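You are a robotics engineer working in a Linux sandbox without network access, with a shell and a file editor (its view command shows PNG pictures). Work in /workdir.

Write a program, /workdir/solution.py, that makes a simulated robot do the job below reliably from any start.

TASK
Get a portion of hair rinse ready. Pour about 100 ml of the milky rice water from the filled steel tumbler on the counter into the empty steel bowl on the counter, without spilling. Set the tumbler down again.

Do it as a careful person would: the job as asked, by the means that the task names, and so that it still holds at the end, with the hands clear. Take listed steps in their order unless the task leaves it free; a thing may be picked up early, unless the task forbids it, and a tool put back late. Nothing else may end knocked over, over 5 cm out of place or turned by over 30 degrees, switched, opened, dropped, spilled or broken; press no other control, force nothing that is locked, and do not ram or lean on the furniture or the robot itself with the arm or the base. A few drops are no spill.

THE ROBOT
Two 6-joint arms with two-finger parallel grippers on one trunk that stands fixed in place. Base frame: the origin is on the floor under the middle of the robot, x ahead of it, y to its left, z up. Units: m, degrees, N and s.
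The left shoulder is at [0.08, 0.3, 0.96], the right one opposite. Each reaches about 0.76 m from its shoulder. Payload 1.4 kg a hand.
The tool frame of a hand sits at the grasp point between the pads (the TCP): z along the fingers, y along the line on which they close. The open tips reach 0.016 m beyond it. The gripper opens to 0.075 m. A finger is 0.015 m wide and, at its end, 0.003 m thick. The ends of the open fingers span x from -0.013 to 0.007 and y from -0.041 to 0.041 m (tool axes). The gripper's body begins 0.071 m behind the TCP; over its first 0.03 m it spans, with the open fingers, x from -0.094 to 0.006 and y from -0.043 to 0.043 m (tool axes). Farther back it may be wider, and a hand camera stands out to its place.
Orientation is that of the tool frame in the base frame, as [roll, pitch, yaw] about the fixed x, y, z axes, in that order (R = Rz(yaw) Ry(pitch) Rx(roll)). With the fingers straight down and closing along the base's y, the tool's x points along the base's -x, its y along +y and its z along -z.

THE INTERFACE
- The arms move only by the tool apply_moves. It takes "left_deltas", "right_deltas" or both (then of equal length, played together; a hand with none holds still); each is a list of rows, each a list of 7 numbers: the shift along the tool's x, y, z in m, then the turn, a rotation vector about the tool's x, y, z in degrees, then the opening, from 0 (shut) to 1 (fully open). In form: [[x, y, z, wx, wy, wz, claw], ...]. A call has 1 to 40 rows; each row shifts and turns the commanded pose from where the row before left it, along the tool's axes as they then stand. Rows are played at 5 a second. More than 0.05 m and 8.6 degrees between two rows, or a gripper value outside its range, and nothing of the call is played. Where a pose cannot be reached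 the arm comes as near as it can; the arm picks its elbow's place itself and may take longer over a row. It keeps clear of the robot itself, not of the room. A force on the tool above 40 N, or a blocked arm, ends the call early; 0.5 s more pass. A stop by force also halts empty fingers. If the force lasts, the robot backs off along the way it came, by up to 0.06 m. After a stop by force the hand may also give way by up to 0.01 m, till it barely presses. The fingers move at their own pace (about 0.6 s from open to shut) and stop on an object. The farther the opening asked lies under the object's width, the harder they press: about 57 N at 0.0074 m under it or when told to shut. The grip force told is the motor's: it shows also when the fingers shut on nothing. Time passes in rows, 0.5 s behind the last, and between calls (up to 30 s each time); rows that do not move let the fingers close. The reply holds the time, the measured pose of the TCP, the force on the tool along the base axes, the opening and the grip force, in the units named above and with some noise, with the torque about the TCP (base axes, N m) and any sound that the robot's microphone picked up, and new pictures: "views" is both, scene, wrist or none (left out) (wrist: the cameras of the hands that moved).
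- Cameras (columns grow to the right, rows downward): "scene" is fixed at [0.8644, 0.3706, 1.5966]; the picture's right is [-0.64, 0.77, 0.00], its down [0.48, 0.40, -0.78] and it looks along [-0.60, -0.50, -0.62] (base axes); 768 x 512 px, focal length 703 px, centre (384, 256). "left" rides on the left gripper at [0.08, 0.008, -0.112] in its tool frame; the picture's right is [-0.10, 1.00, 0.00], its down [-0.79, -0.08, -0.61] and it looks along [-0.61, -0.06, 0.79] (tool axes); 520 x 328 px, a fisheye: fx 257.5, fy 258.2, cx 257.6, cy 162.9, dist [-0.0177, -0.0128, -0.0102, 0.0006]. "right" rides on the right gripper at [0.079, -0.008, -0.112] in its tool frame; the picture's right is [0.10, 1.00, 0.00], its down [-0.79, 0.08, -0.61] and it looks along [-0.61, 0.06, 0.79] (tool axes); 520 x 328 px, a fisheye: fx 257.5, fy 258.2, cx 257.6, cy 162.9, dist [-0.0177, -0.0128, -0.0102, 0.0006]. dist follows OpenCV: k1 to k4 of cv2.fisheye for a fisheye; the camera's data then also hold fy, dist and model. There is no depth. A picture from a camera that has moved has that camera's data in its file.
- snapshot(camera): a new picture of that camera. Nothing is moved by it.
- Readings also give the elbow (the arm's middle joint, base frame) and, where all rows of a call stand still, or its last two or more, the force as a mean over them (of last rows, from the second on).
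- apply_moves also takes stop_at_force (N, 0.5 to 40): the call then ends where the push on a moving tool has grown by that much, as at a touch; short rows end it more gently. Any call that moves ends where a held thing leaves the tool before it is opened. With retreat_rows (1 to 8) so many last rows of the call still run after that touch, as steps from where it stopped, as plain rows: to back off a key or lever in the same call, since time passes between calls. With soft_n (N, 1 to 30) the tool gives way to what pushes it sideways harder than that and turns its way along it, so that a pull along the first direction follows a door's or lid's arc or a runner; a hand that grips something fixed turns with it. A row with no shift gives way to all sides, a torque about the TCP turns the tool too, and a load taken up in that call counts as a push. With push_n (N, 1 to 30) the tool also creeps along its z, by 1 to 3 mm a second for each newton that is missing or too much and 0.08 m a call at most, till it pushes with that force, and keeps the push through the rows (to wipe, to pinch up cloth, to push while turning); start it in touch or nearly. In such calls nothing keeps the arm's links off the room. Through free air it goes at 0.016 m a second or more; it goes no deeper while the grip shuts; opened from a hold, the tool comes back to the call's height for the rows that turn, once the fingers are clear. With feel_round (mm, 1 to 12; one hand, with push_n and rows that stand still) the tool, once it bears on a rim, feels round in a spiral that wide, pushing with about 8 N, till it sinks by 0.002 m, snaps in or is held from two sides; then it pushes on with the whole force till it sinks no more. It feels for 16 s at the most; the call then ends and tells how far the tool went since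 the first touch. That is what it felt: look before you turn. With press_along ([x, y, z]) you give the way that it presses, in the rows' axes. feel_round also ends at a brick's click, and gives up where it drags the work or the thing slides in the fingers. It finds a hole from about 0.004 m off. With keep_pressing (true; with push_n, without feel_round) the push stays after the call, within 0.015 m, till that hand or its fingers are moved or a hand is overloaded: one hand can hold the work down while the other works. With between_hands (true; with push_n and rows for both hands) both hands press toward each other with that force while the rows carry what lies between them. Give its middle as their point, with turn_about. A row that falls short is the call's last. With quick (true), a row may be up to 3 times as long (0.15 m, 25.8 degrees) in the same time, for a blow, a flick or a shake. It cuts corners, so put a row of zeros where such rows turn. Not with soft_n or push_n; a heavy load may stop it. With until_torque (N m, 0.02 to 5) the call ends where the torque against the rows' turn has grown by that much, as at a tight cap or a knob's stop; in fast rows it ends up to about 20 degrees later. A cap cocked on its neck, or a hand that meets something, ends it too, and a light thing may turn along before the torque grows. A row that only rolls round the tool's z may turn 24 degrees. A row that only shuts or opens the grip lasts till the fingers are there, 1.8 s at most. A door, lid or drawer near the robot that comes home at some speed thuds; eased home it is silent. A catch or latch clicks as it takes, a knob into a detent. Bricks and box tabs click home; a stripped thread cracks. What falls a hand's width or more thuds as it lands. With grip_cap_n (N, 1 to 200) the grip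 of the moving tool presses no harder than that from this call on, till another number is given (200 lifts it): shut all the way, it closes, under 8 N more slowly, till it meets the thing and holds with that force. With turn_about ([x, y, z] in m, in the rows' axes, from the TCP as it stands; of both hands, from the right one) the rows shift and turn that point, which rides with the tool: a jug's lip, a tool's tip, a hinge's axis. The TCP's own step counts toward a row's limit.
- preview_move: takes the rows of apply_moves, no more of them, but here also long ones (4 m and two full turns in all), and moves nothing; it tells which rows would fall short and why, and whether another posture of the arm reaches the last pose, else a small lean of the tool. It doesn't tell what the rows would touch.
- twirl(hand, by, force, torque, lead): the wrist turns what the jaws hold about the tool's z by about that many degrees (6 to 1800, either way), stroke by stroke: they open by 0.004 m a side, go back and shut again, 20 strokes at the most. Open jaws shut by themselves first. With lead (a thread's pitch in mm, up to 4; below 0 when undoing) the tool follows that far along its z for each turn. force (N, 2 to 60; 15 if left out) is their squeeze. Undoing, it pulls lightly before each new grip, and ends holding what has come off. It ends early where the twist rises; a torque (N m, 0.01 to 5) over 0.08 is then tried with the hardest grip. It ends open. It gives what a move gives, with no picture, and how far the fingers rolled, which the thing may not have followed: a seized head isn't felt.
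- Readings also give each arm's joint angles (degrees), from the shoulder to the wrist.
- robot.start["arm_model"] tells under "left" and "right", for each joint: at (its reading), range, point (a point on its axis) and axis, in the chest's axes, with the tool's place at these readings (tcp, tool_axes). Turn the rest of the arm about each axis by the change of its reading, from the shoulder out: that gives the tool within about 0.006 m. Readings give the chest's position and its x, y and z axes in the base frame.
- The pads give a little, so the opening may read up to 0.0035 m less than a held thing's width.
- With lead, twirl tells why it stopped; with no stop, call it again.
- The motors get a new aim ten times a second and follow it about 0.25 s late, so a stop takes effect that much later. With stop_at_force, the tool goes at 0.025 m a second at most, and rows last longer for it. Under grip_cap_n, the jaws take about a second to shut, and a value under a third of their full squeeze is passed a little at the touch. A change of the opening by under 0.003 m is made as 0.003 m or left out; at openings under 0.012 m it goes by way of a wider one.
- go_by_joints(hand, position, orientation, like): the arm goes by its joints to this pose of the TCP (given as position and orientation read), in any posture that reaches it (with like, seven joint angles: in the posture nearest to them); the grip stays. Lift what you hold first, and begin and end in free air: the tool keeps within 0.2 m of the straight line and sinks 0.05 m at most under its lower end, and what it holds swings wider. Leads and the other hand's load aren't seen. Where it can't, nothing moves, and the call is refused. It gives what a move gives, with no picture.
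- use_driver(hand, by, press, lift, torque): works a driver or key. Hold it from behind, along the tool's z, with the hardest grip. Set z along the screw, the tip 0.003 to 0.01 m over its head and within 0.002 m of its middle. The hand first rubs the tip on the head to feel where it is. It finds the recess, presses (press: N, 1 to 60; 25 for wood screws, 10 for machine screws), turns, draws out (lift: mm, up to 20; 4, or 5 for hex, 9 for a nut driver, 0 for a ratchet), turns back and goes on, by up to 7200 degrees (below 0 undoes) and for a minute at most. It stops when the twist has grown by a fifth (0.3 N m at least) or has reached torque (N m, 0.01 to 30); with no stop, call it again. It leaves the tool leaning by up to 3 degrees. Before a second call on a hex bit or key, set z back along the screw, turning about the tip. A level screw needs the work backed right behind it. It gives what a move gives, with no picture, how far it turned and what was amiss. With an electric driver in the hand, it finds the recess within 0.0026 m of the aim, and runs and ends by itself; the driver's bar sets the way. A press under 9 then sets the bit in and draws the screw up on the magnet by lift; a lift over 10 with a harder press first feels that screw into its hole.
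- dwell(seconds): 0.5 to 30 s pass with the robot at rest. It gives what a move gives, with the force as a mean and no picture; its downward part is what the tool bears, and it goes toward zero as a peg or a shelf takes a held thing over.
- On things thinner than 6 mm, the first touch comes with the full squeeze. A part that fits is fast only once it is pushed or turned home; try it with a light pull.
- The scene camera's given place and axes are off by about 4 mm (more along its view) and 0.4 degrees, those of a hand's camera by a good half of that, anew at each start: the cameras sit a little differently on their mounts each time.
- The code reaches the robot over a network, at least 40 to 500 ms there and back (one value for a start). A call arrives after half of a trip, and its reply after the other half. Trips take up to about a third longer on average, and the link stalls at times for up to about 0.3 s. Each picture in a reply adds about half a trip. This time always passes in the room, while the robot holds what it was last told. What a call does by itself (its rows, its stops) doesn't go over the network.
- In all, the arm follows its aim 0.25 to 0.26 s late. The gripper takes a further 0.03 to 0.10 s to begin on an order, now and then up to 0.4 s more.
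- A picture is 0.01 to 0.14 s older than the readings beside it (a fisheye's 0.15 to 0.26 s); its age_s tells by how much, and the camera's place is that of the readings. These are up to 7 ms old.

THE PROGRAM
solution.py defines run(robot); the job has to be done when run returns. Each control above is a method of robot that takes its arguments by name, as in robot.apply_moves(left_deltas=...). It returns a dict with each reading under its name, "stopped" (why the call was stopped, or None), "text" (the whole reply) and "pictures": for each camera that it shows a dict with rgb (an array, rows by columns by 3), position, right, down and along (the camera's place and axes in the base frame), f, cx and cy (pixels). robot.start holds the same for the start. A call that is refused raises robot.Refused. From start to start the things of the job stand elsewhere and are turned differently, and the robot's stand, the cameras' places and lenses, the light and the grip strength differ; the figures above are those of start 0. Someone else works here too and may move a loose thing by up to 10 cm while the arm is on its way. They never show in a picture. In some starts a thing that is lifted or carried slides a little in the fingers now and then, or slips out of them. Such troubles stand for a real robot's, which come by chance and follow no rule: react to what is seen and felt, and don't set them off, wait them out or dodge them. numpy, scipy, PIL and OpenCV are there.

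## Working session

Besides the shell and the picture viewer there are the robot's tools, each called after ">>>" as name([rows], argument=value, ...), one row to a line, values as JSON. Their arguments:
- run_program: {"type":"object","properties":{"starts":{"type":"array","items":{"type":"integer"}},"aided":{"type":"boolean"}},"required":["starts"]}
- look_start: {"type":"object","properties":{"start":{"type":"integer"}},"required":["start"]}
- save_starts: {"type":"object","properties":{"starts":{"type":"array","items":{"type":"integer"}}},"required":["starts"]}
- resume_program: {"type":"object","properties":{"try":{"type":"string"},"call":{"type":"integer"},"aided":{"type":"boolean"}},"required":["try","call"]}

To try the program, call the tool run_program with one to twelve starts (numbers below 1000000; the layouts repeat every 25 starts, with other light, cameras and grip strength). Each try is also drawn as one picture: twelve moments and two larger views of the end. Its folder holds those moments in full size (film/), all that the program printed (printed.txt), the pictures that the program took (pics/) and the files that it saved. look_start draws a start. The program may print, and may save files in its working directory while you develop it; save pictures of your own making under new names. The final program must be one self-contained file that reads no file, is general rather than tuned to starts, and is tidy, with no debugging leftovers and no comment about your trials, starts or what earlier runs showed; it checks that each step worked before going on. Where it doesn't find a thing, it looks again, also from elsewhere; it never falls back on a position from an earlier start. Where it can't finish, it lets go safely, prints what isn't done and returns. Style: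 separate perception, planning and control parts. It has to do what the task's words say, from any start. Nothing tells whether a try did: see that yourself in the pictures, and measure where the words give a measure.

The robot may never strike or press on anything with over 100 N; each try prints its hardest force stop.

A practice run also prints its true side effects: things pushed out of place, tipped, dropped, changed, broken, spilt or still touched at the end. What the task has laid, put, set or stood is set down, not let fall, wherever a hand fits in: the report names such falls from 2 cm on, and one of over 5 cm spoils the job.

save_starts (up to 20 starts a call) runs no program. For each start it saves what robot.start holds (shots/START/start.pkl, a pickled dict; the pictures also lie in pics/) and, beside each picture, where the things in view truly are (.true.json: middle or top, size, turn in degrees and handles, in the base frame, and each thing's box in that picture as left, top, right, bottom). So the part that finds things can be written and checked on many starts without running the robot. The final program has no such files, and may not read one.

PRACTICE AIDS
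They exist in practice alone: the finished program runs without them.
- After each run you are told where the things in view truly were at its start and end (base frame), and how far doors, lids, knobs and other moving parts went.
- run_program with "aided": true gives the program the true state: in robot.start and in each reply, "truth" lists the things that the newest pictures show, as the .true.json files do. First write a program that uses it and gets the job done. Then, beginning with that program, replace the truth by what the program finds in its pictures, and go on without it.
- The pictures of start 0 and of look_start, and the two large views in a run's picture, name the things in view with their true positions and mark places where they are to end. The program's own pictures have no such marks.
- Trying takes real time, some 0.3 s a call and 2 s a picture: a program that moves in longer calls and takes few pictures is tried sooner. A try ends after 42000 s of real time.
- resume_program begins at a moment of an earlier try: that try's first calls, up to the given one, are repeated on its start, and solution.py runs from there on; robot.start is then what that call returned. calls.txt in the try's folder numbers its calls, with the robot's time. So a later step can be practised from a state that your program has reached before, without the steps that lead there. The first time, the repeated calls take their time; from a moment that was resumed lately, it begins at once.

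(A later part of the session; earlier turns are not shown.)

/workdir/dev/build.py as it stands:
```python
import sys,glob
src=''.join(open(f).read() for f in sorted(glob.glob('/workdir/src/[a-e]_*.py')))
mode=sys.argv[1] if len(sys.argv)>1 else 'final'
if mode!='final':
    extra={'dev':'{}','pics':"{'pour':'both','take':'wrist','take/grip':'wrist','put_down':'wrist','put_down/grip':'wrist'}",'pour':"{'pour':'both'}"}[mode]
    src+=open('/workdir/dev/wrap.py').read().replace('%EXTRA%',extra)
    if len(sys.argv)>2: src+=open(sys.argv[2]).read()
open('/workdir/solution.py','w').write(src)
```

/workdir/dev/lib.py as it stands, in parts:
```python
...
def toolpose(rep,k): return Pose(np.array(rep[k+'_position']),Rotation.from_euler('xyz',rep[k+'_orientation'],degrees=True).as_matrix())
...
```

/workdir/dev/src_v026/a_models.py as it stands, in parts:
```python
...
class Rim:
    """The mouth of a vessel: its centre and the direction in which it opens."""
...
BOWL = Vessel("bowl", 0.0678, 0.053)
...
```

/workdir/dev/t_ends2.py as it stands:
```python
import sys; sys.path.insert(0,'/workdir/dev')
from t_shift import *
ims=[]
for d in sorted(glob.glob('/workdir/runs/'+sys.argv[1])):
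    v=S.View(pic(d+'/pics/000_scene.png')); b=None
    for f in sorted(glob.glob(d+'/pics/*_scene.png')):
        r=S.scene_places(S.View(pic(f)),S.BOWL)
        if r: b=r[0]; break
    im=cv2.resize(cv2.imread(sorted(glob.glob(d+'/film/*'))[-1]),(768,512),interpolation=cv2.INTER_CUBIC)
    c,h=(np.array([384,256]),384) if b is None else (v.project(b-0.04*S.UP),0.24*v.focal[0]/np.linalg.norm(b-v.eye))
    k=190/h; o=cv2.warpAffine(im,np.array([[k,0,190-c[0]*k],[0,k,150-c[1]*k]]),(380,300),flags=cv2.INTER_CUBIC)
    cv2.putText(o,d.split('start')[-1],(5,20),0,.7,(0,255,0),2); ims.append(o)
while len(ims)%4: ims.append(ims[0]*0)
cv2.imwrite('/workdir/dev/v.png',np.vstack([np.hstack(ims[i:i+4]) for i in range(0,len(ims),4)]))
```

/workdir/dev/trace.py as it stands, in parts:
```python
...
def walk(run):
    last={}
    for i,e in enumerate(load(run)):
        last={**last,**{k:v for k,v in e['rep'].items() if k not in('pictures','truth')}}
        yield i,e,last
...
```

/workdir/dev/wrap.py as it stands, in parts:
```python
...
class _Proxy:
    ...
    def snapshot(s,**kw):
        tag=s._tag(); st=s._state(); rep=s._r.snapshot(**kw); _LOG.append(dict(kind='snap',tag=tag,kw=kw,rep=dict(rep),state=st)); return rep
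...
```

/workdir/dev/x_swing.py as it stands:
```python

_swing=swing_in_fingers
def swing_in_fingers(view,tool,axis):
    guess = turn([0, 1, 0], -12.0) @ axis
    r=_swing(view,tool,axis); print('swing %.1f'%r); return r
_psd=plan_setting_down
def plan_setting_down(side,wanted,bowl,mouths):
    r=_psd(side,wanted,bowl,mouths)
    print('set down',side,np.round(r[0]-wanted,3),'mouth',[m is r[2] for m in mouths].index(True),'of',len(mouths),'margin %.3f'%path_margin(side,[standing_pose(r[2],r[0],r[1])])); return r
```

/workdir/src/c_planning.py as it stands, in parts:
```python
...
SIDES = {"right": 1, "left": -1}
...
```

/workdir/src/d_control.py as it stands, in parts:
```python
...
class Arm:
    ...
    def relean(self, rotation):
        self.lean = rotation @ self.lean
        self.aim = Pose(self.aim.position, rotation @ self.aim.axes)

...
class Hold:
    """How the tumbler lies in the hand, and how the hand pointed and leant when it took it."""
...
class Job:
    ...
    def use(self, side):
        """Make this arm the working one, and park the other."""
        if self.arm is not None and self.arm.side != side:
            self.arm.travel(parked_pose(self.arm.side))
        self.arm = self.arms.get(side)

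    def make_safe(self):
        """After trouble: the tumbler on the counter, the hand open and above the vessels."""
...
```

```bash
cd /workdir/dev; python3 - <<'E'
from trace import *
L=list(walk('027_start507'))
i,e,last=L[49]; st=e['state']
P=toolpose(L[48][2],'left'); axes=st['lean']@P.axes
home=P.position+axes@st['mouth'][0]
print(home,st['places'])
open('x_resume.py','w').write(f'''

def run(robot):
    class R:
        Refused=robot.Refused
        apply_moves=staticmethod(robot.apply_moves); snapshot=staticmethod(robot.snapshot)
    R.start=dict(robot.start); R.start['pictures']={{s:robot.snapshot(camera=s)['pictures'][s] for s in SIDES}}
    job=Job(R); arm=job.arm=job.arms['left']; arm.claw=0.0
    lean=np.array({st['lean'].tolist()}); arm.relean(lean)
    job.places={{BOWL:np.array({st['places']['bowl'].tolist()})}}; job.home=np.array({home.tolist()}); job.front=0.518
    job.hold=Hold(Rim(np.array({st['mouth'][0].tolist()}),np.array({st['mouth'][1].tolist()})),arm.opening,np.array({axes.tolist()}),lean,False)
    print('opening',arm.opening)
    job.make_safe(); job.use(None); robot.snapshot(camera='scene')
''')
E
cd /workdir; cat dev/x_swing.py dev/x_resume.py > /tmp/x.py; python3 dev/build.py dev /tmp/x.py; python3 -c "import solution"
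```

```text
[ 0.5514 -0.1233  0.9593] {'bowl': array([0.5763, 0.173 , 0.9224]), 'tumbler': array([ 0.5457, -0.1217,  0.9625])}
```

>>> resume_program(try="026_start507", call=51)

```text
start 507: the program ran to its end; ended at 152 s after 15 calls; force stops 0; side effects: none; picture: runs/028_start507/film.png
truly, at the start (base frame, m): steel tumbler middle [0.518, -0.184, 0.928], turned -175.0 degrees; steel bowl middle [0.571, 0.171, 0.906], turned -42.0 degrees; top drawer unit drawer middle [0.702, -0.375, 0.755], slid to 0.0 (shut 0.0, open 0.475); second drawer unit drawer middle [0.702, -0.375, 0.605], slid to 0.0 (shut 0.0, open 0.475)
truly, at the end (base frame, m): steel tumbler middle [0.544, -0.117, 0.928], turned -171.0 degrees; steel bowl middle [0.571, 0.171, 0.906], turned -42.0 degrees
truly, parts that move: top drawer unit drawer slides from 0 (shut) to 475 (open) mm: 0 at the start, 0 to 0 on the way, 0 at the end; second drawer unit drawer slides from 0 (shut) to 475 (open) mm: 0 at the start, 0 to 0 on the way, 0 at the end; kitchen scale tare button slides from 0 (shut) to 2 (open) mm: -0 at the start, -0 to -0 on the way, -0 at the end
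opening 0.0644
swing -12.1
set down left [0. 0. 0.] mouth 0 of 3 margin 0.008
```

View /workdir/runs/028_start507/film.png

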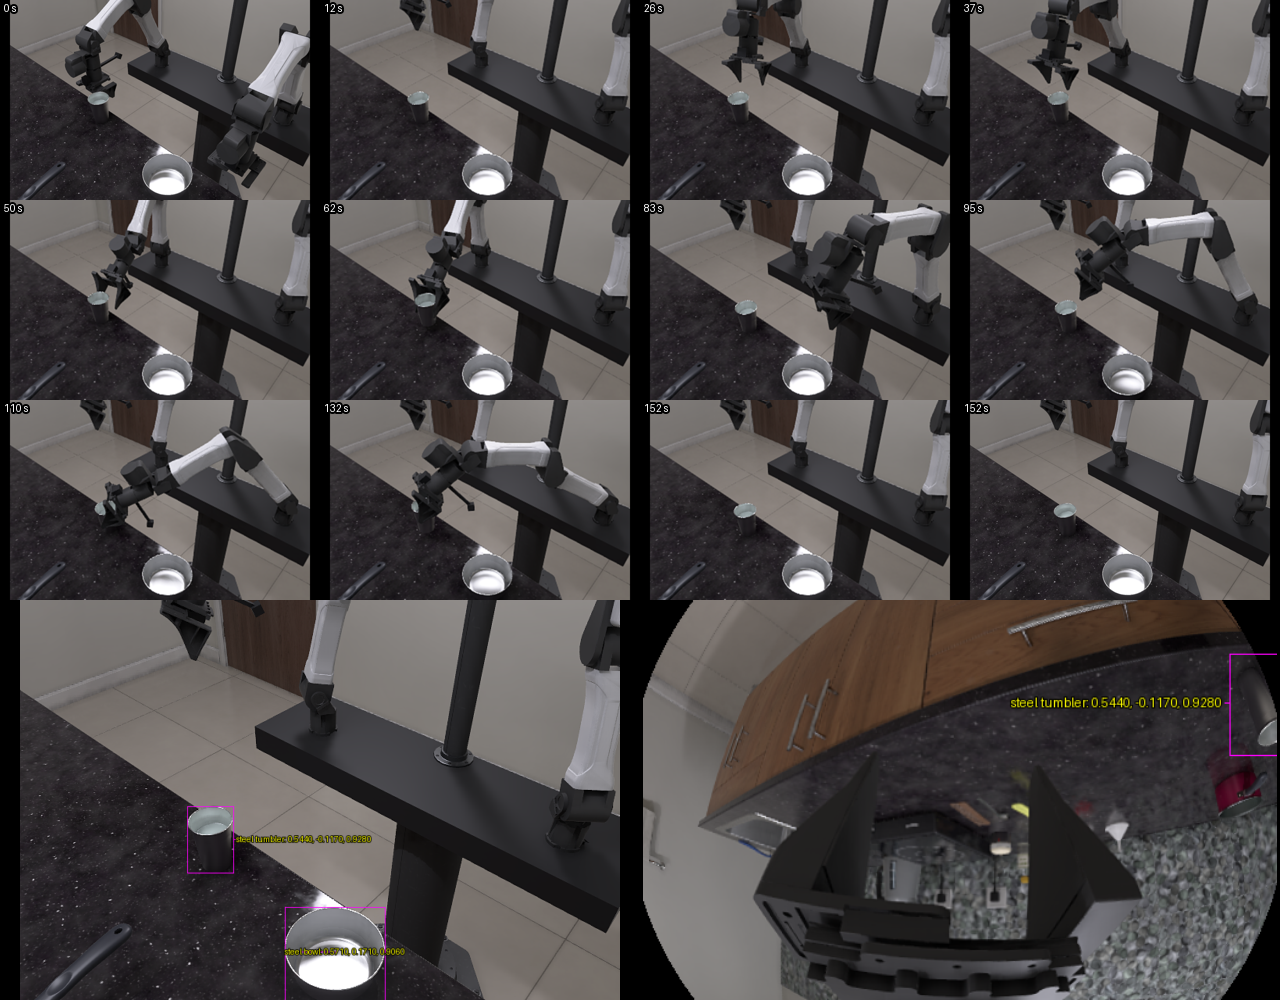

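```bash
cd /workdir; python3 dev/build.py final; awk 'length>120' solution.py|wc -l; grep -c "pickle\|open(\|truth" solution.py; python3 -c "import solution"; md5sum solution.py; tail -12 solution.py
```

```text
0
0
84ca3f1144e8198abe8bcfc4f28dbce8  solution.py
        behind = backed_off(arm.aim, 0.015)
        above = behind.shifted(max(TUMBLER.top + 0.065 - behind.position[2], 0) * UP)
        arm.follow(straight_path(arm.aim, behind, 0.06) + straight_path(behind, above), rest=0)


def run(robot):
    job = Job(robot)
    try:
        job.perform()
        print(f"Done: about {job.poured:.0f} ml are in the bowl, and the tumbler stands on the counter.")
    except Trouble as trouble:
        print(f"Not done: {trouble}. About {job.poured:.0f} ml of {PORTION:.0f} are known to be in the bowl.")
```

>>> run_program(starts=[600,601,602,603,604,605,608,614,617,618,620,621])

```text
start 600: the program ran to its end; ended at 128 s after 55 calls; force stops 0; side effects: none; picture: runs/029_start600/film.png
truly, at the start (base frame, m): steel tumbler middle [0.466, -0.148, 0.928], turned 159.0 degrees; steel bowl middle [0.431, 0.015, 0.906], turned 110.0 degrees; top drawer unit drawer middle [0.602, -0.225, 0.755], slid to 0.0 (shut 0.0, open 0.475); second drawer unit drawer middle [0.602, -0.225, 0.605], slid to 0.0 (shut 0.0, open 0.475); right pot cupboard door middle [0.404, 0.251, 0.475], turned to 0.0 degrees (shut 0.0, open 94.0); kitchen scale tare button middle [0.656, 0.557, 0.899], slid to -0.0 (shut 0.0, open 0.002)
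truly, at the end (base frame, m): steel tumbler middle [0.473, -0.149, 0.928], turned 159.0 degrees; steel bowl middle [0.431, 0.015, 0.906], turned 110.0 degrees; kitchen scale tare button middle [0.656, 0.557, 0.899], slid to -0.0 (shut 0.0, open 0.002)
truly, parts that move: top drawer unit drawer slides from 0 (shut) to 475 (open) mm: 0 at the start, 0 to 0 on the way, 0 at the end; second drawer unit drawer slides from 0 (shut) to 475 (open) mm: 0 at the start, 0 to 0 on the way, 0 at the end; right pot cupboard door turns from 0 (shut) to 94 (open) degrees: 0 at the start, 0 to 0 on the way, 0 at the end; kitchen scale tare button slides from 0 (shut) to 2 (open) mm: -0 at the start, -0 to -0 on the way, -0 at the end
The tumbler holds 136 ml.
The tumbler holds 38 ml.
Done: about 98 ml are in the bowl, and the tumbler stands on the counter.

start 601: the program ran to its end; ended at 162 s after 55 calls; force stops 0; side effects: none; picture: runs/029_start601/film.png
truly, at the start (base frame, m): steel tumbler middle [0.439, 0.068, 0.928], turned 6.0 degrees; steel bowl middle [0.454, 0.221, 0.906], turned -110.0 degrees; top drawer unit drawer middle [0.602, -0.225, 0.755], slid to 0.0 (shut 0.0, open 0.475); second drawer unit drawer middle [0.602, -0.225, 0.605], slid to 0.0 (shut 0.0, open 0.475); right pot cupboard door middle [0.404, 0.251, 0.475], turned to 0.0 degrees (shut 0.0, open 94.0); kitchen scale tare button middle [0.656, 0.557, 0.899], slid to -0.0 (shut 0.0, open 0.002)
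truly, at the end (base frame, m): steel tumbler middle [0.444, 0.062, 0.928], turned 5.0 degrees; steel bowl middle [0.454, 0.221, 0.906], turned -110.0 degrees
truly, parts that move: top drawer unit drawer slides from 0 (shut) to 475 (open) mm: 0 at the start, 0 to 0 on the way, 0 at the end; second drawer unit drawer slides from 0 (shut) to 475 (open) mm: 0 at the start, 0 to 0 on the way, 0 at the end; right pot cupboard door turns from 0 (shut) to 94 (open) degrees: 0 at the start, 0 to 0 on the way, 0 at the end; kitchen scale tare button slides from 0 (shut) to 2 (open) mm: -0 at the start, -0 to -0 on the way, -0 at the end
The tumbler holds 130 ml.
The tumbler holds 28 ml.
Done: about 102 ml are in the bowl, and the tumbler stands on the counter.

start 602: the program ran to its end; ended at 279 s after 127 calls; force stops 0; side effects: none; picture: runs/029_start602/film.png
truly, at the start (base frame, m): steel tumbler middle [0.617, -0.159, 0.928], turned -136.0 degrees; steel bowl middle [0.597, 0.171, 0.906], turned -140.0 degrees; top drawer unit drawer middle [0.752, -0.325, 0.755], slid to 0.0 (shut 0.0, open 0.475); kitchen scale tare button middle [0.806, 0.457, 0.899], slid to -0.0 (shut 0.0, open 0.002)
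truly, at the end (base frame, m): steel tumbler middle [0.608, -0.005, 0.928], turned -120.0 degrees; steel bowl middle [0.597, 0.171, 0.906], turned -140.0 degrees
truly, parts that move: top drawer unit drawer slides from 0 (shut) to 475 (open) mm: 0 at the start, 0 to 0 on the way, 0 at the end; kitchen scale tare button slides from 0 (shut) to 2 (open) mm: -0 at the start, -0 to -0 on the way, -0 at the end; second drawer unit drawer slides from 0 (shut) to 475 (open) mm: 0 at the start, 0 to 0 on the way, 0 at the end
The tumbler holds 132 ml.
A step failed: the tumbler has shifted in the fingers.
A step failed: the tumbler has shifted in the fingers.
The tumbler holds 31 ml.
Done: about 101 ml are in the bowl, and the tumbler stands on the counter.

start 603: the program ran to its end; ended at 133 s after 56 calls; force stops 0; side effects: none; picture: runs/029_start603/film.png
truly, at the start (base frame, m): steel tumbler middle [0.424, -0.187, 0.928], turned -155.0 degrees; steel bowl middle [0.418, 0.097, 0.906], turned 75.0 degrees; top drawer unit drawer middle [0.552, -0.225, 0.755], slid to 0.0 (shut 0.0, open 0.475); second drawer unit drawer middle [0.552, -0.225, 0.605], slid to 0.0 (shut 0.0, open 0.475); right pot cupboard door middle [0.354, 0.251, 0.475], turned to 0.0 degrees (shut 0.0, open 94.0); teaspoon middle [0.68, -0.525, 0.887], turned 7.0 degrees; kitchen scale tare button middle [0.606, 0.557, 0.899], slid to -0.0 (shut 0.0, open 0.002); strainer middle [0.703, -0.422, 0.9], turned -170.0 degrees
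truly, at the end (base frame, m): steel tumbler middle [0.431, -0.185, 0.928], turned -164.0 degrees; steel bowl middle [0.418, 0.097, 0.906], turned 75.0 degrees; kitchen scale tare button middle [0.606, 0.557, 0.899], slid to -0.0 (shut 0.0, open 0.002)
truly, parts that move: top drawer unit drawer slides from 0 (shut) to 475 (open) mm: 0 at the start, 0 to 0 on the way, 0 at the end; second drawer unit drawer slides from 0 (shut) to 475 (open) mm: 0 at the start, 0 to 0 on the way, 0 at the end; right pot cupboard door turns from 0 (shut) to 94 (open) degrees: 0 at the start, 0 to 0 on the way, 0 at the end; kitchen scale tare button slides from 0 (shut) to 2 (open) mm: -0 at the start, -0 to -0 on the way, -0 at the end
The tumbler holds 124 ml.
The tumbler holds 26 ml.
Done: about 98 ml are in the bowl, and the tumbler stands on the counter.

start 604: the program ran to its end; ended at 160 s after 59 calls; force stops 0; side effects: none; picture: runs/029_start604/film.png
truly, at the start (base frame, m): steel tumbler middle [0.523, -0.151, 0.928], turned -18.0 degrees; steel bowl middle [0.527, 0.176, 0.906], turned 170.0 degrees; top drawer unit drawer middle [0.652, -0.225, 0.755], slid to 0.0 (shut 0.0, open 0.475); second drawer unit drawer middle [0.652, -0.225, 0.605], slid to 0.0 (shut 0.0, open 0.475); kitchen scale tare button middle [0.706, 0.557, 0.899], slid to -0.0 (shut 0.0, open 0.002); right pot cupboard door middle [0.454, 0.251, 0.475], turned to 0.0 degrees (shut 0.0, open 94.0); strainer middle [0.803, -0.422, 0.9], turned -170.0 degrees
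truly, at the end (base frame, m): steel tumbler middle [0.529, -0.151, 0.928], turned -18.0 degrees; steel bowl middle [0.527, 0.176, 0.906], turned 170.0 degrees
truly, parts that move: top drawer unit drawer slides from 0 (shut) to 475 (open) mm: 0 at the start, 0 to 0 on the way, 0 at the end; second drawer unit drawer slides from 0 (shut) to 475 (open) mm: 0 at the start, 0 to 0 on the way, 0 at the end; kitchen scale tare button slides from 0 (shut) to 2 (open) mm: -0 at the start, -0 to -0 on the way, -0 at the end; right pot cupboard door turns from 0 (shut) to 94 (open) degrees: 0 at the start, 0 to 0 on the way, 0 at the end
The tumbler holds 133 ml.
The tumbler holds 34 ml.
Done: about 100 ml are in the bowl, and the tumbler stands on the counter.

start 605: the program ran to its end; ended at 131 s after 56 calls; force stops 0; side effects: none; picture: runs/029_start605/film.png
truly, at the start (base frame, m): steel tumbler middle [0.444, -0.19, 0.928], turned 73.0 degrees; steel bowl middle [0.564, -0.008, 0.906], turned 154.0 degrees; top drawer unit drawer middle [0.552, -0.275, 0.755], slid to 0.0 (shut 0.0, open 0.475); second drawer unit drawer middle [0.552, -0.275, 0.605], slid to 0.0 (shut 0.0, open 0.475); kitchen scale tare button middle [0.606, 0.507, 0.899], slid to -0.0 (shut 0.0, open 0.002); right pot cupboard door middle [0.354, 0.201, 0.475], turned to 0.0 degrees (shut 0.0, open 94.0)
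truly, at the end (base frame, m): steel tumbler middle [0.451, -0.187, 0.928], turned 72.0 degrees; steel bowl middle [0.564, -0.008, 0.906], turned 154.0 degrees; kitchen scale tare button middle [0.606, 0.507, 0.899], slid to -0.0 (shut 0.0, open 0.002)
truly, parts that move: top drawer unit drawer slides from 0 (shut) to 475 (open) mm: 0 at the start, 0 to 0 on the way, 0 at the end; second drawer unit drawer slides from 0 (shut) to 475 (open) mm: 0 at the start, 0 to 0 on the way, 0 at the end; kitchen scale tare button slides from 0 (shut) to 2 (open) mm: -0 at the start, -0 to -0 on the way, -0 at the end; right pot cupboard door turns from 0 (shut) to 94 (open) degrees: 0 at the start, 0 to 0 on the way, 0 at the end
The tumbler holds 124 ml.
The tumbler holds 27 ml.
Done: about 97 ml are in the bowl, and the tumbler stands on the counter.

start 608: the program ran to its end; ended at 154 s after 57 calls; force stops 0; side effects: none; picture: runs/029_start608/film.png
truly, at the start (base frame, m): steel tumbler middle [0.575, -0.099, 0.928], turned -92.0 degrees; steel bowl middle [0.595, 0.049, 0.906], turned -119.0 degrees; top drawer unit drawer middle [0.752, -0.325, 0.755], slid to 0.0 (shut 0.0, open 0.475); kitchen scale tare button middle [0.806, 0.457, 0.899], slid to -0.0 (shut 0.0, open 0.002)
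truly, at the end (base frame, m): steel tumbler middle [0.585, -0.099, 0.928], turned -101.0 degrees; steel bowl middle [0.595, 0.049, 0.906], turned -119.0 degrees
truly, parts that move: top drawer unit drawer slides from 0 (shut) to 475 (open) mm: 0 at the start, 0 to 0 on the way, 0 at the end; kitchen scale tare button slides from 0 (shut) to 2 (open) mm: -0 at the start, -0 to -0 on the way, -0 at the end; second drawer unit drawer slides from 0 (shut) to 475 (open) mm: 0 at the start, 0 to 0 on the way, 0 at the end
The tumbler holds 128 ml.
The tumbler holds 29 ml.
Done: about 99 ml are in the bowl, and the tumbler stands on the counter.

start 614: the program ran to its end; ended at 142 s after 57 calls; force stops 0; side effects: none; picture: runs/029_start614/film.png
truly, at the start (base frame, m): steel tumbler middle [0.492, -0.116, 0.928], turned 41.0 degrees; steel bowl middle [0.68, 0.133, 0.906], turned -38.0 degrees; top drawer unit drawer middle [0.602, -0.275, 0.755], slid to 0.0 (shut 0.0, open 0.475); kitchen scale tare button middle [0.656, 0.507, 0.899], slid to -0.0 (shut 0.0, open 0.002); second drawer unit drawer middle [0.602, -0.275, 0.605], slid to 0.0 (shut 0.0, open 0.475); right pot cupboard door middle [0.404, 0.201, 0.475], turned to 0.0 degrees (shut 0.0, open 94.0)
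truly, at the end (base frame, m): steel tumbler middle [0.501, -0.123, 0.928], turned 32.0 degrees; steel bowl middle [0.68, 0.133, 0.906], turned -38.0 degrees
truly, parts that move: top drawer unit drawer slides from 0 (shut) to 475 (open) mm: 0 at the start, 0 to 0 on the way, 0 at the end; kitchen scale tare button slides from 0 (shut) to 2 (open) mm: -0 at the start, -0 to -0 on the way, -0 at the end; second drawer unit drawer slides from 0 (shut) to 475 (open) mm: 0 at the start, 0 to 0 on the way, 0 at the end; right pot cupboard door turns from 0 (shut) to 94 (open) degrees: 0 at the start, 0 to 0 on the way, 0 at the end
The tumbler holds 129 ml.
The tumbler holds 34 ml.
Done: about 95 ml are in the bowl, and the tumbler stands on the counter.

start 617: the program ran to its end; ended at 159 s after 57 calls; force stops 0; side effects: none; picture: runs/029_start617/film.png
truly, at the start (base frame, m): steel tumbler middle [0.631, -0.14, 0.928], turned -92.0 degrees; steel bowl middle [0.507, 0.173, 0.906], turned -33.0 degrees; top drawer unit drawer middle [0.602, -0.175, 0.755], slid to 0.0 (shut 0.0, open 0.475); right pot cupboard door middle [0.404, 0.301, 0.475], turned to 0.0 degrees (shut 0.0, open 94.0); second drawer unit drawer middle [0.602, -0.175, 0.605], slid to 0.0 (shut 0.0, open 0.475)
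truly, at the end (base frame, m): steel tumbler middle [0.637, -0.141, 0.928], turned -91.0 degrees; steel bowl middle [0.507, 0.173, 0.906], turned -33.0 degrees; kitchen scale tare button middle [0.656, 0.607, 0.899], slid to -0.0 (shut 0.0, open 0.002)
truly, parts that move: top drawer unit drawer slides from 0 (shut) to 475 (open) mm: 0 at the start, 0 to 0 on the way, 0 at the end; right pot cupboard door turns from 0 (shut) to 94 (open) degrees: 0 at the start, 0 to 0 on the way, 0 at the end; second drawer unit drawer slides from 0 (shut) to 475 (open) mm: 0 at the start, 0 to 0 on the way, 0 at the end; kitchen scale tare button slides from 0 (shut) to 2 (open) mm: -0 at the start, -0 to -0 on the way, -0 at the end; spray button slides from 0 (shut) to 6 (open) mm: -0 at the start, -0 to -0 on the way, -0 at the end
The tumbler holds 137 ml.
The tumbler holds 43 ml.
Done: about 93 ml are in the bowl, and the tumbler stands on the counter.

start 618: the program ran to its end; ended at 164 s after 60 calls; force stops 0; side effects: none; picture: runs/029_start618/film.png
truly, at the start (base frame, m): steel tumbler middle [0.555, -0.361, 0.928], turned -48.0 degrees; steel bowl middle [0.458, -0.027, 0.906], turned 104.0 degrees; right pot cupboard door middle [0.404, 0.251, 0.475], turned to 0.0 degrees (shut 0.0, open 94.0); kitchen scale tare button middle [0.656, 0.557, 0.899], slid to -0.0 (shut 0.0, open 0.002); left store cupboard door middle [0.404, -0.661, 0.475], turned to 0.0 degrees (shut 0.0, open 94.0)
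truly, at the end (base frame, m): steel tumbler middle [0.566, -0.364, 0.928], turned -42.0 degrees; steel bowl middle [0.458, -0.027, 0.906], turned 105.0 degrees; kitchen scale tare button middle [0.656, 0.557, 0.899], slid to -0.0 (shut 0.0, open 0.002)
truly, parts that move: right pot cupboard door turns from 0 (shut) to 94 (open) degrees: 0 at the start, 0 to 0 on the way, 0 at the end; kitchen scale tare button slides from 0 (shut) to 2 (open) mm: -0 at the start, -0 to -0 on the way, -0 at the end; left store cupboard door turns from 0 (shut) to 94 (open) degrees: 0 at the start, 0 to 0 on the way, 0 at the end; top drawer unit drawer slides from 0 (shut) to 475 (open) mm: 0 at the start, 0 to 0 on the way, 0 at the end; spray button slides from 0 (shut) to 6 (open) mm: -0 at the start, -0 to -0 on the way, -0 at the end; second drawer unit drawer slides from 0 (shut) to 475 (open) mm: 0 at the start, 0 to 0 on the way, 0 at the end; dial turns from 0 (shut) to 355 (open) degrees: 0 at the start, 0 to 0 on the way, 0 at the end
The tumbler holds 130 ml.
The tumbler holds 29 ml.
Done: about 101 ml are in the bowl, and the tumbler stands on the counter.

start 620: the program ran to its end; ended at 190 s after 86 calls; force stops 0; side effects: none; picture: runs/029_start620/film.png
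truly, at the start (base frame, m): steel tumbler middle [0.461, -0.126, 0.928], turned 152.0 degrees; steel bowl middle [0.451, 0.123, 0.906], turned 96.0 degrees; top drawer unit drawer middle [0.602, -0.225, 0.755], slid to 0.0 (shut 0.0, open 0.475); second drawer unit drawer middle [0.602, -0.225, 0.605], slid to 0.0 (shut 0.0, open 0.475); right pot cupboard door middle [0.404, 0.251, 0.475], turned to 0.0 degrees (shut 0.0, open 94.0); kitchen scale tare button middle [0.656, 0.557, 0.899], slid to -0.0 (shut 0.0, open 0.002)
truly, at the end (base frame, m): steel tumbler middle [0.467, -0.121, 0.928], turned 152.0 degrees; steel bowl middle [0.451, 0.123, 0.906], turned 97.0 degrees; kitchen scale tare button middle [0.656, 0.557, 0.899], slid to -0.0 (shut 0.0, open 0.002)
truly, parts that move: top drawer unit drawer slides from 0 (shut) to 475 (open) mm: 0 at the start, 0 to 0 on the way, 0 at the end; second drawer unit drawer slides from 0 (shut) to 475 (open) mm: 0 at the start, 0 to 0 on the way, 0 at the end; right pot cupboard door turns from 0 (shut) to 94 (open) degrees: 0 at the start, 0 to 0 on the way, 0 at the end; kitchen scale tare button slides from 0 (shut) to 2 (open) mm: -0 at the start, -0 to -0 on the way, -0 at the end
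The tumbler holds 131 ml.
A step failed: the tumbler has shifted in the fingers.
The tumbler holds 34 ml.
Done: about 96 ml are in the bowl, and the tumbler stands on the counter.

start 621: the program ran to its end; ended at 138 s after 58 calls; force stops 0; side effects: none; picture: runs/029_start621/film.png
truly, at the start (base frame, m): steel tumbler middle [0.454, 0.014, 0.928], turned -33.0 degrees; steel bowl middle [0.443, 0.279, 0.906], turned -74.0 degrees; top drawer unit drawer middle [0.602, -0.225, 0.755], slid to 0.0 (shut 0.0, open 0.475); kitchen scale tare button middle [0.656, 0.557, 0.899], slid to -0.0 (shut 0.0, open 0.002); second drawer unit drawer middle [0.602, -0.225, 0.605], slid to 0.0 (shut 0.0, open 0.475); right pot cupboard door middle [0.404, 0.251, 0.475], turned to 0.0 degrees (shut 0.0, open 94.0)
truly, at the end (base frame, m): steel tumbler middle [0.467, 0.01, 0.928], turned -24.0 degrees; steel bowl middle [0.443, 0.279, 0.906], turned -74.0 degrees; kitchen scale tare button middle [0.656, 0.557, 0.899], slid to -0.0 (shut 0.0, open 0.002)
truly, parts that move: top drawer unit drawer slides from 0 (shut) to 475 (open) mm: 0 at the start, 0 to 0 on the way, 0 at the end; kitchen scale tare button slides from 0 (shut) to 2 (open) mm: -0 at the start, -0 to -0 on the way, -0 at the end; second drawer unit drawer slides from 0 (shut) to 475 (open) mm: 0 at the start, 0 to 0 on the way, 0 at the end; right pot cupboard door turns from 0 (shut) to 94 (open) degrees: 0 at the start, 0 to 0 on the way, 0 at the end
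The tumbler holds 127 ml.
The tumbler holds 26 ml.
Done: about 101 ml are in the bowl, and the tumbler stands on the counter.
```

```bash
cd /workdir; python3 dev/t_ends2.py '029*'; cp solution.py dev/final_029.py; md5sum solution.py
```

```text
84ca3f1144e8198abe8bcfc4f28dbce8  solution.py
```

View /workdir/dev/v.png

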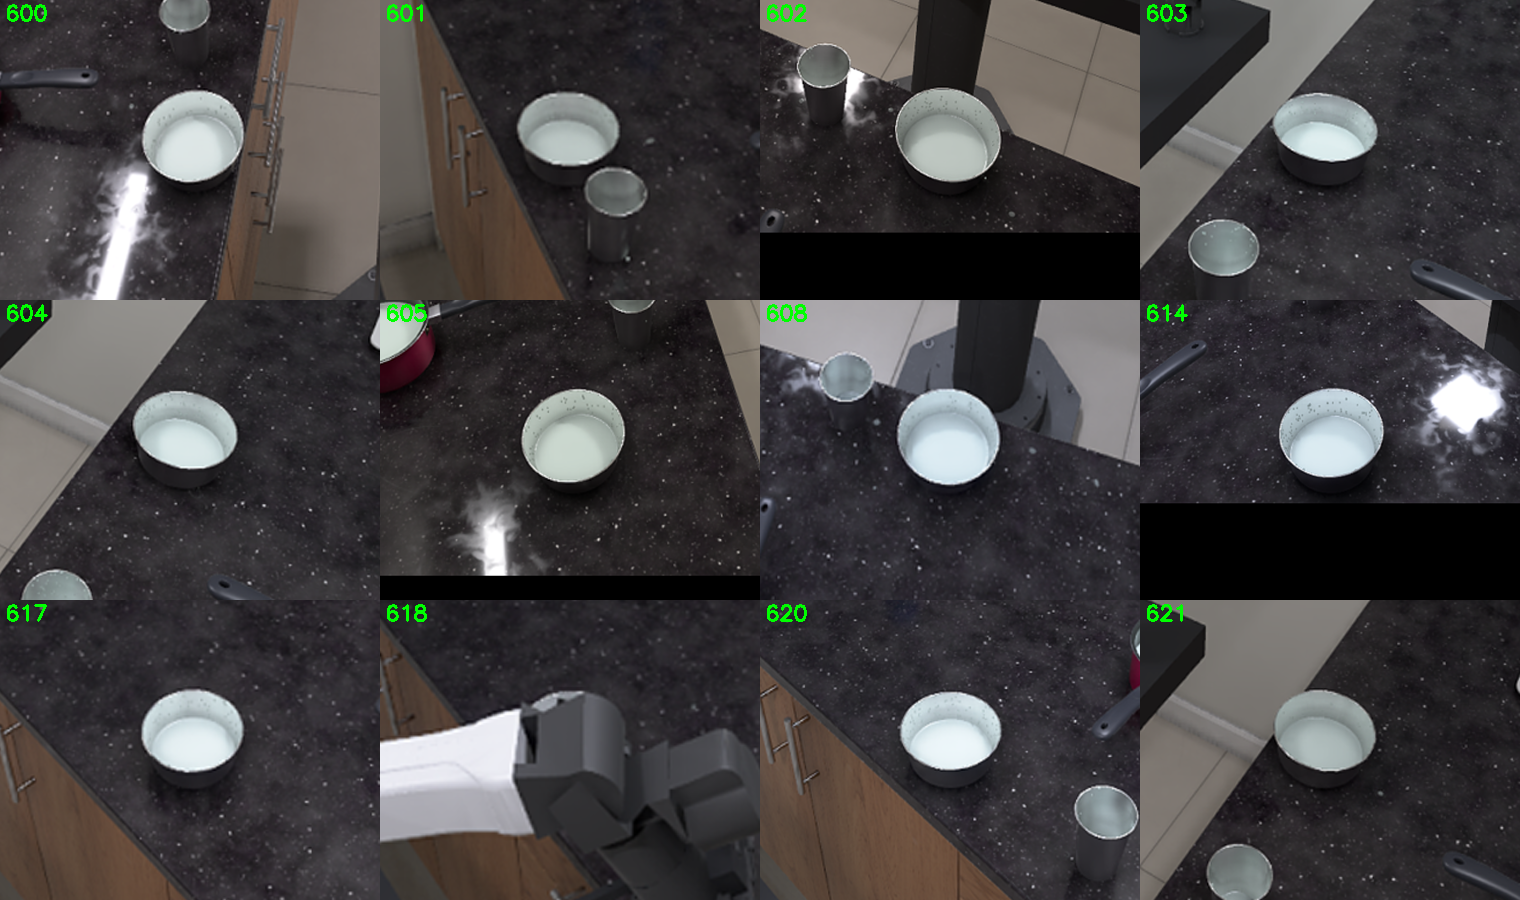

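View /workdir/runs/029_start602/film.png

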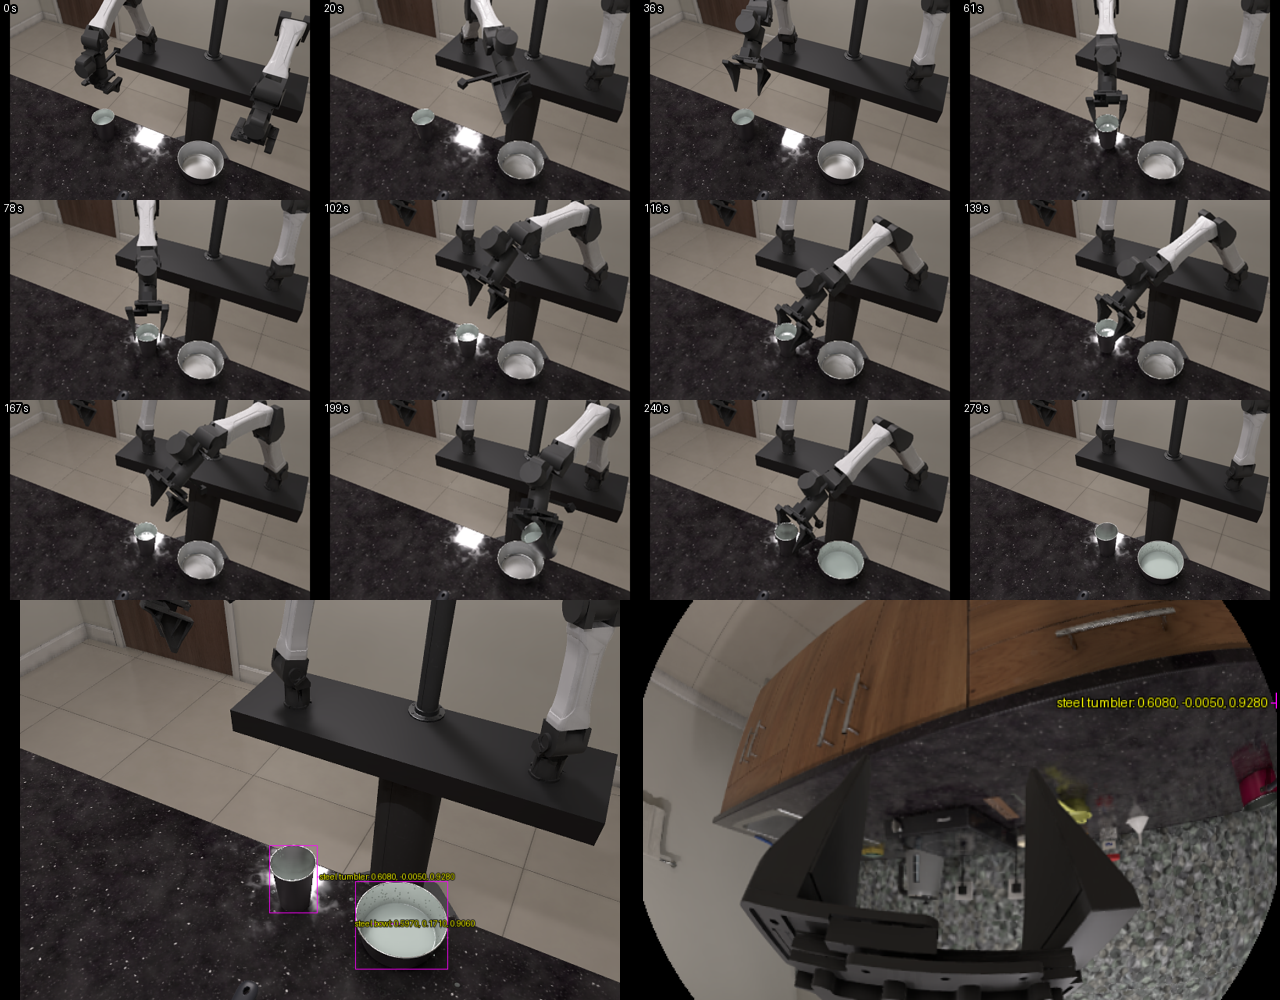

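View /workdir/runs/029_start620/film.png

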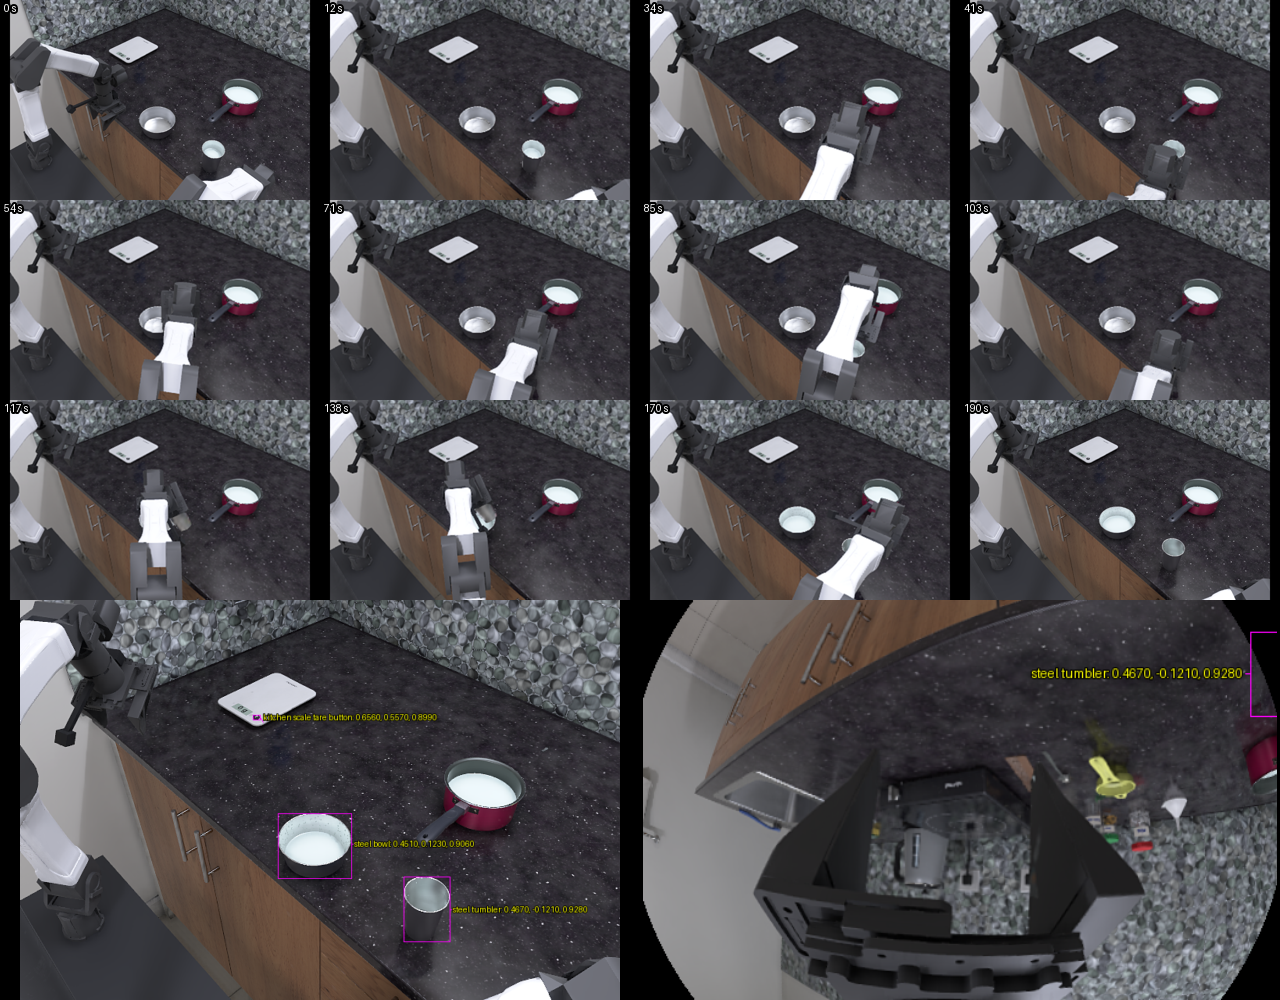

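```bash
cd /workdir; python3 - <<'E'
import cv2,numpy as np
ims=[]
for s in (600,605,608,614):
    a=cv2.resize(cv2.imread(f'runs/029_start{s}/pics/000_scene.png'),(540,360)); cv2.putText(a,f'{s} start',(5,22),0,.7,(0,255,0),2); ims.append(a)
cv2.imwrite('dev/starts029.png',np.vstack([np.hstack(ims[:2]),np.hstack(ims[2:])]))
E
```

```text
(no output)
```

View /workdir/dev/starts029.png

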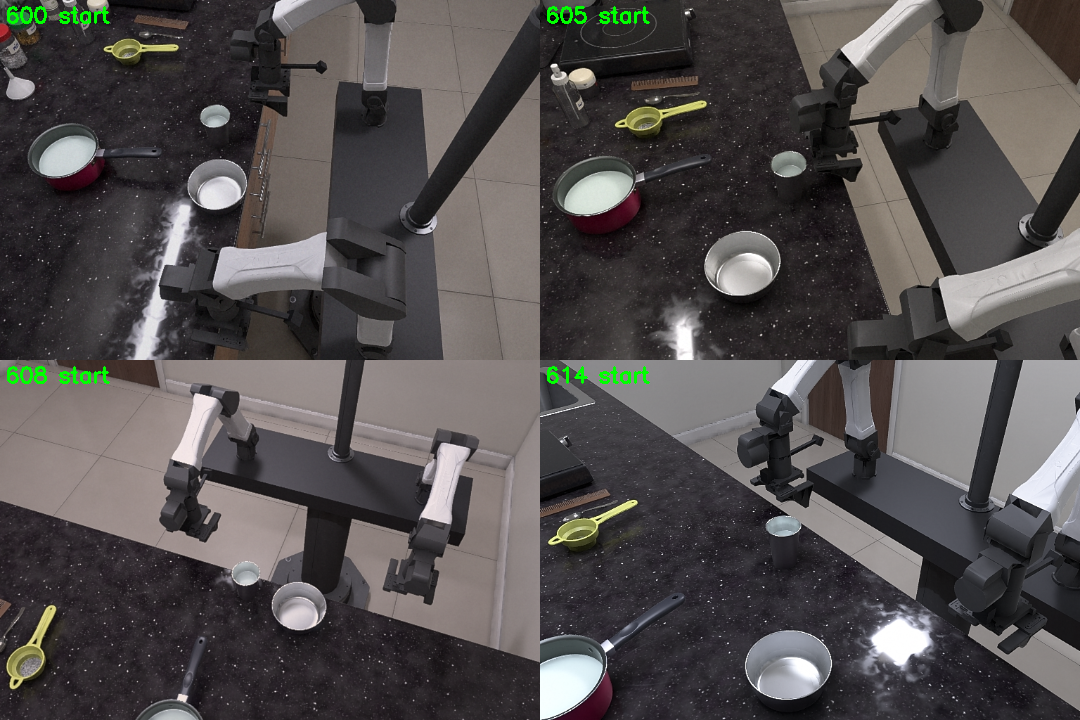

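View /workdir/runs/029_start618/film.png

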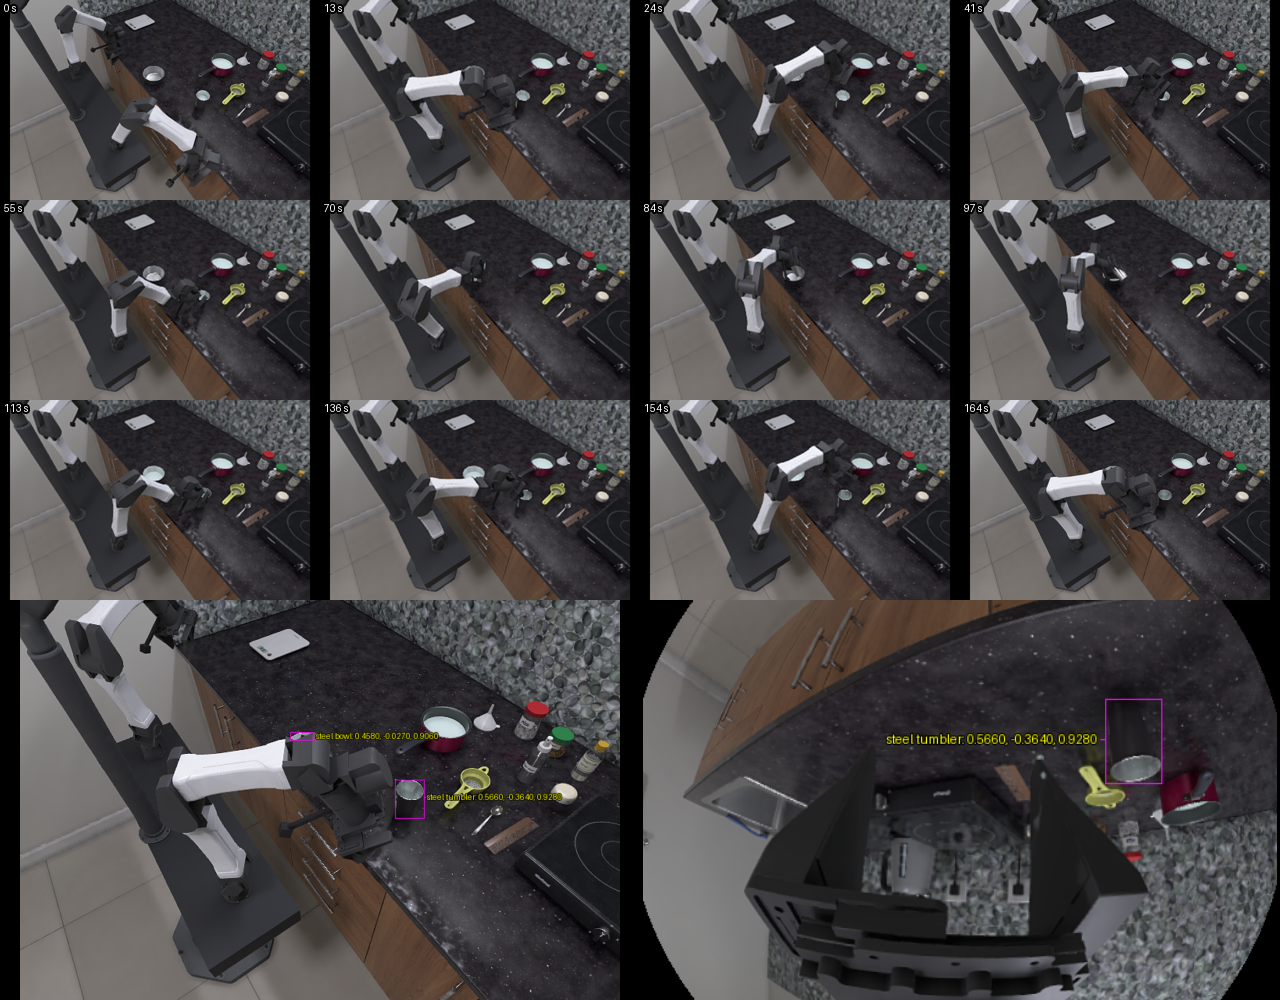

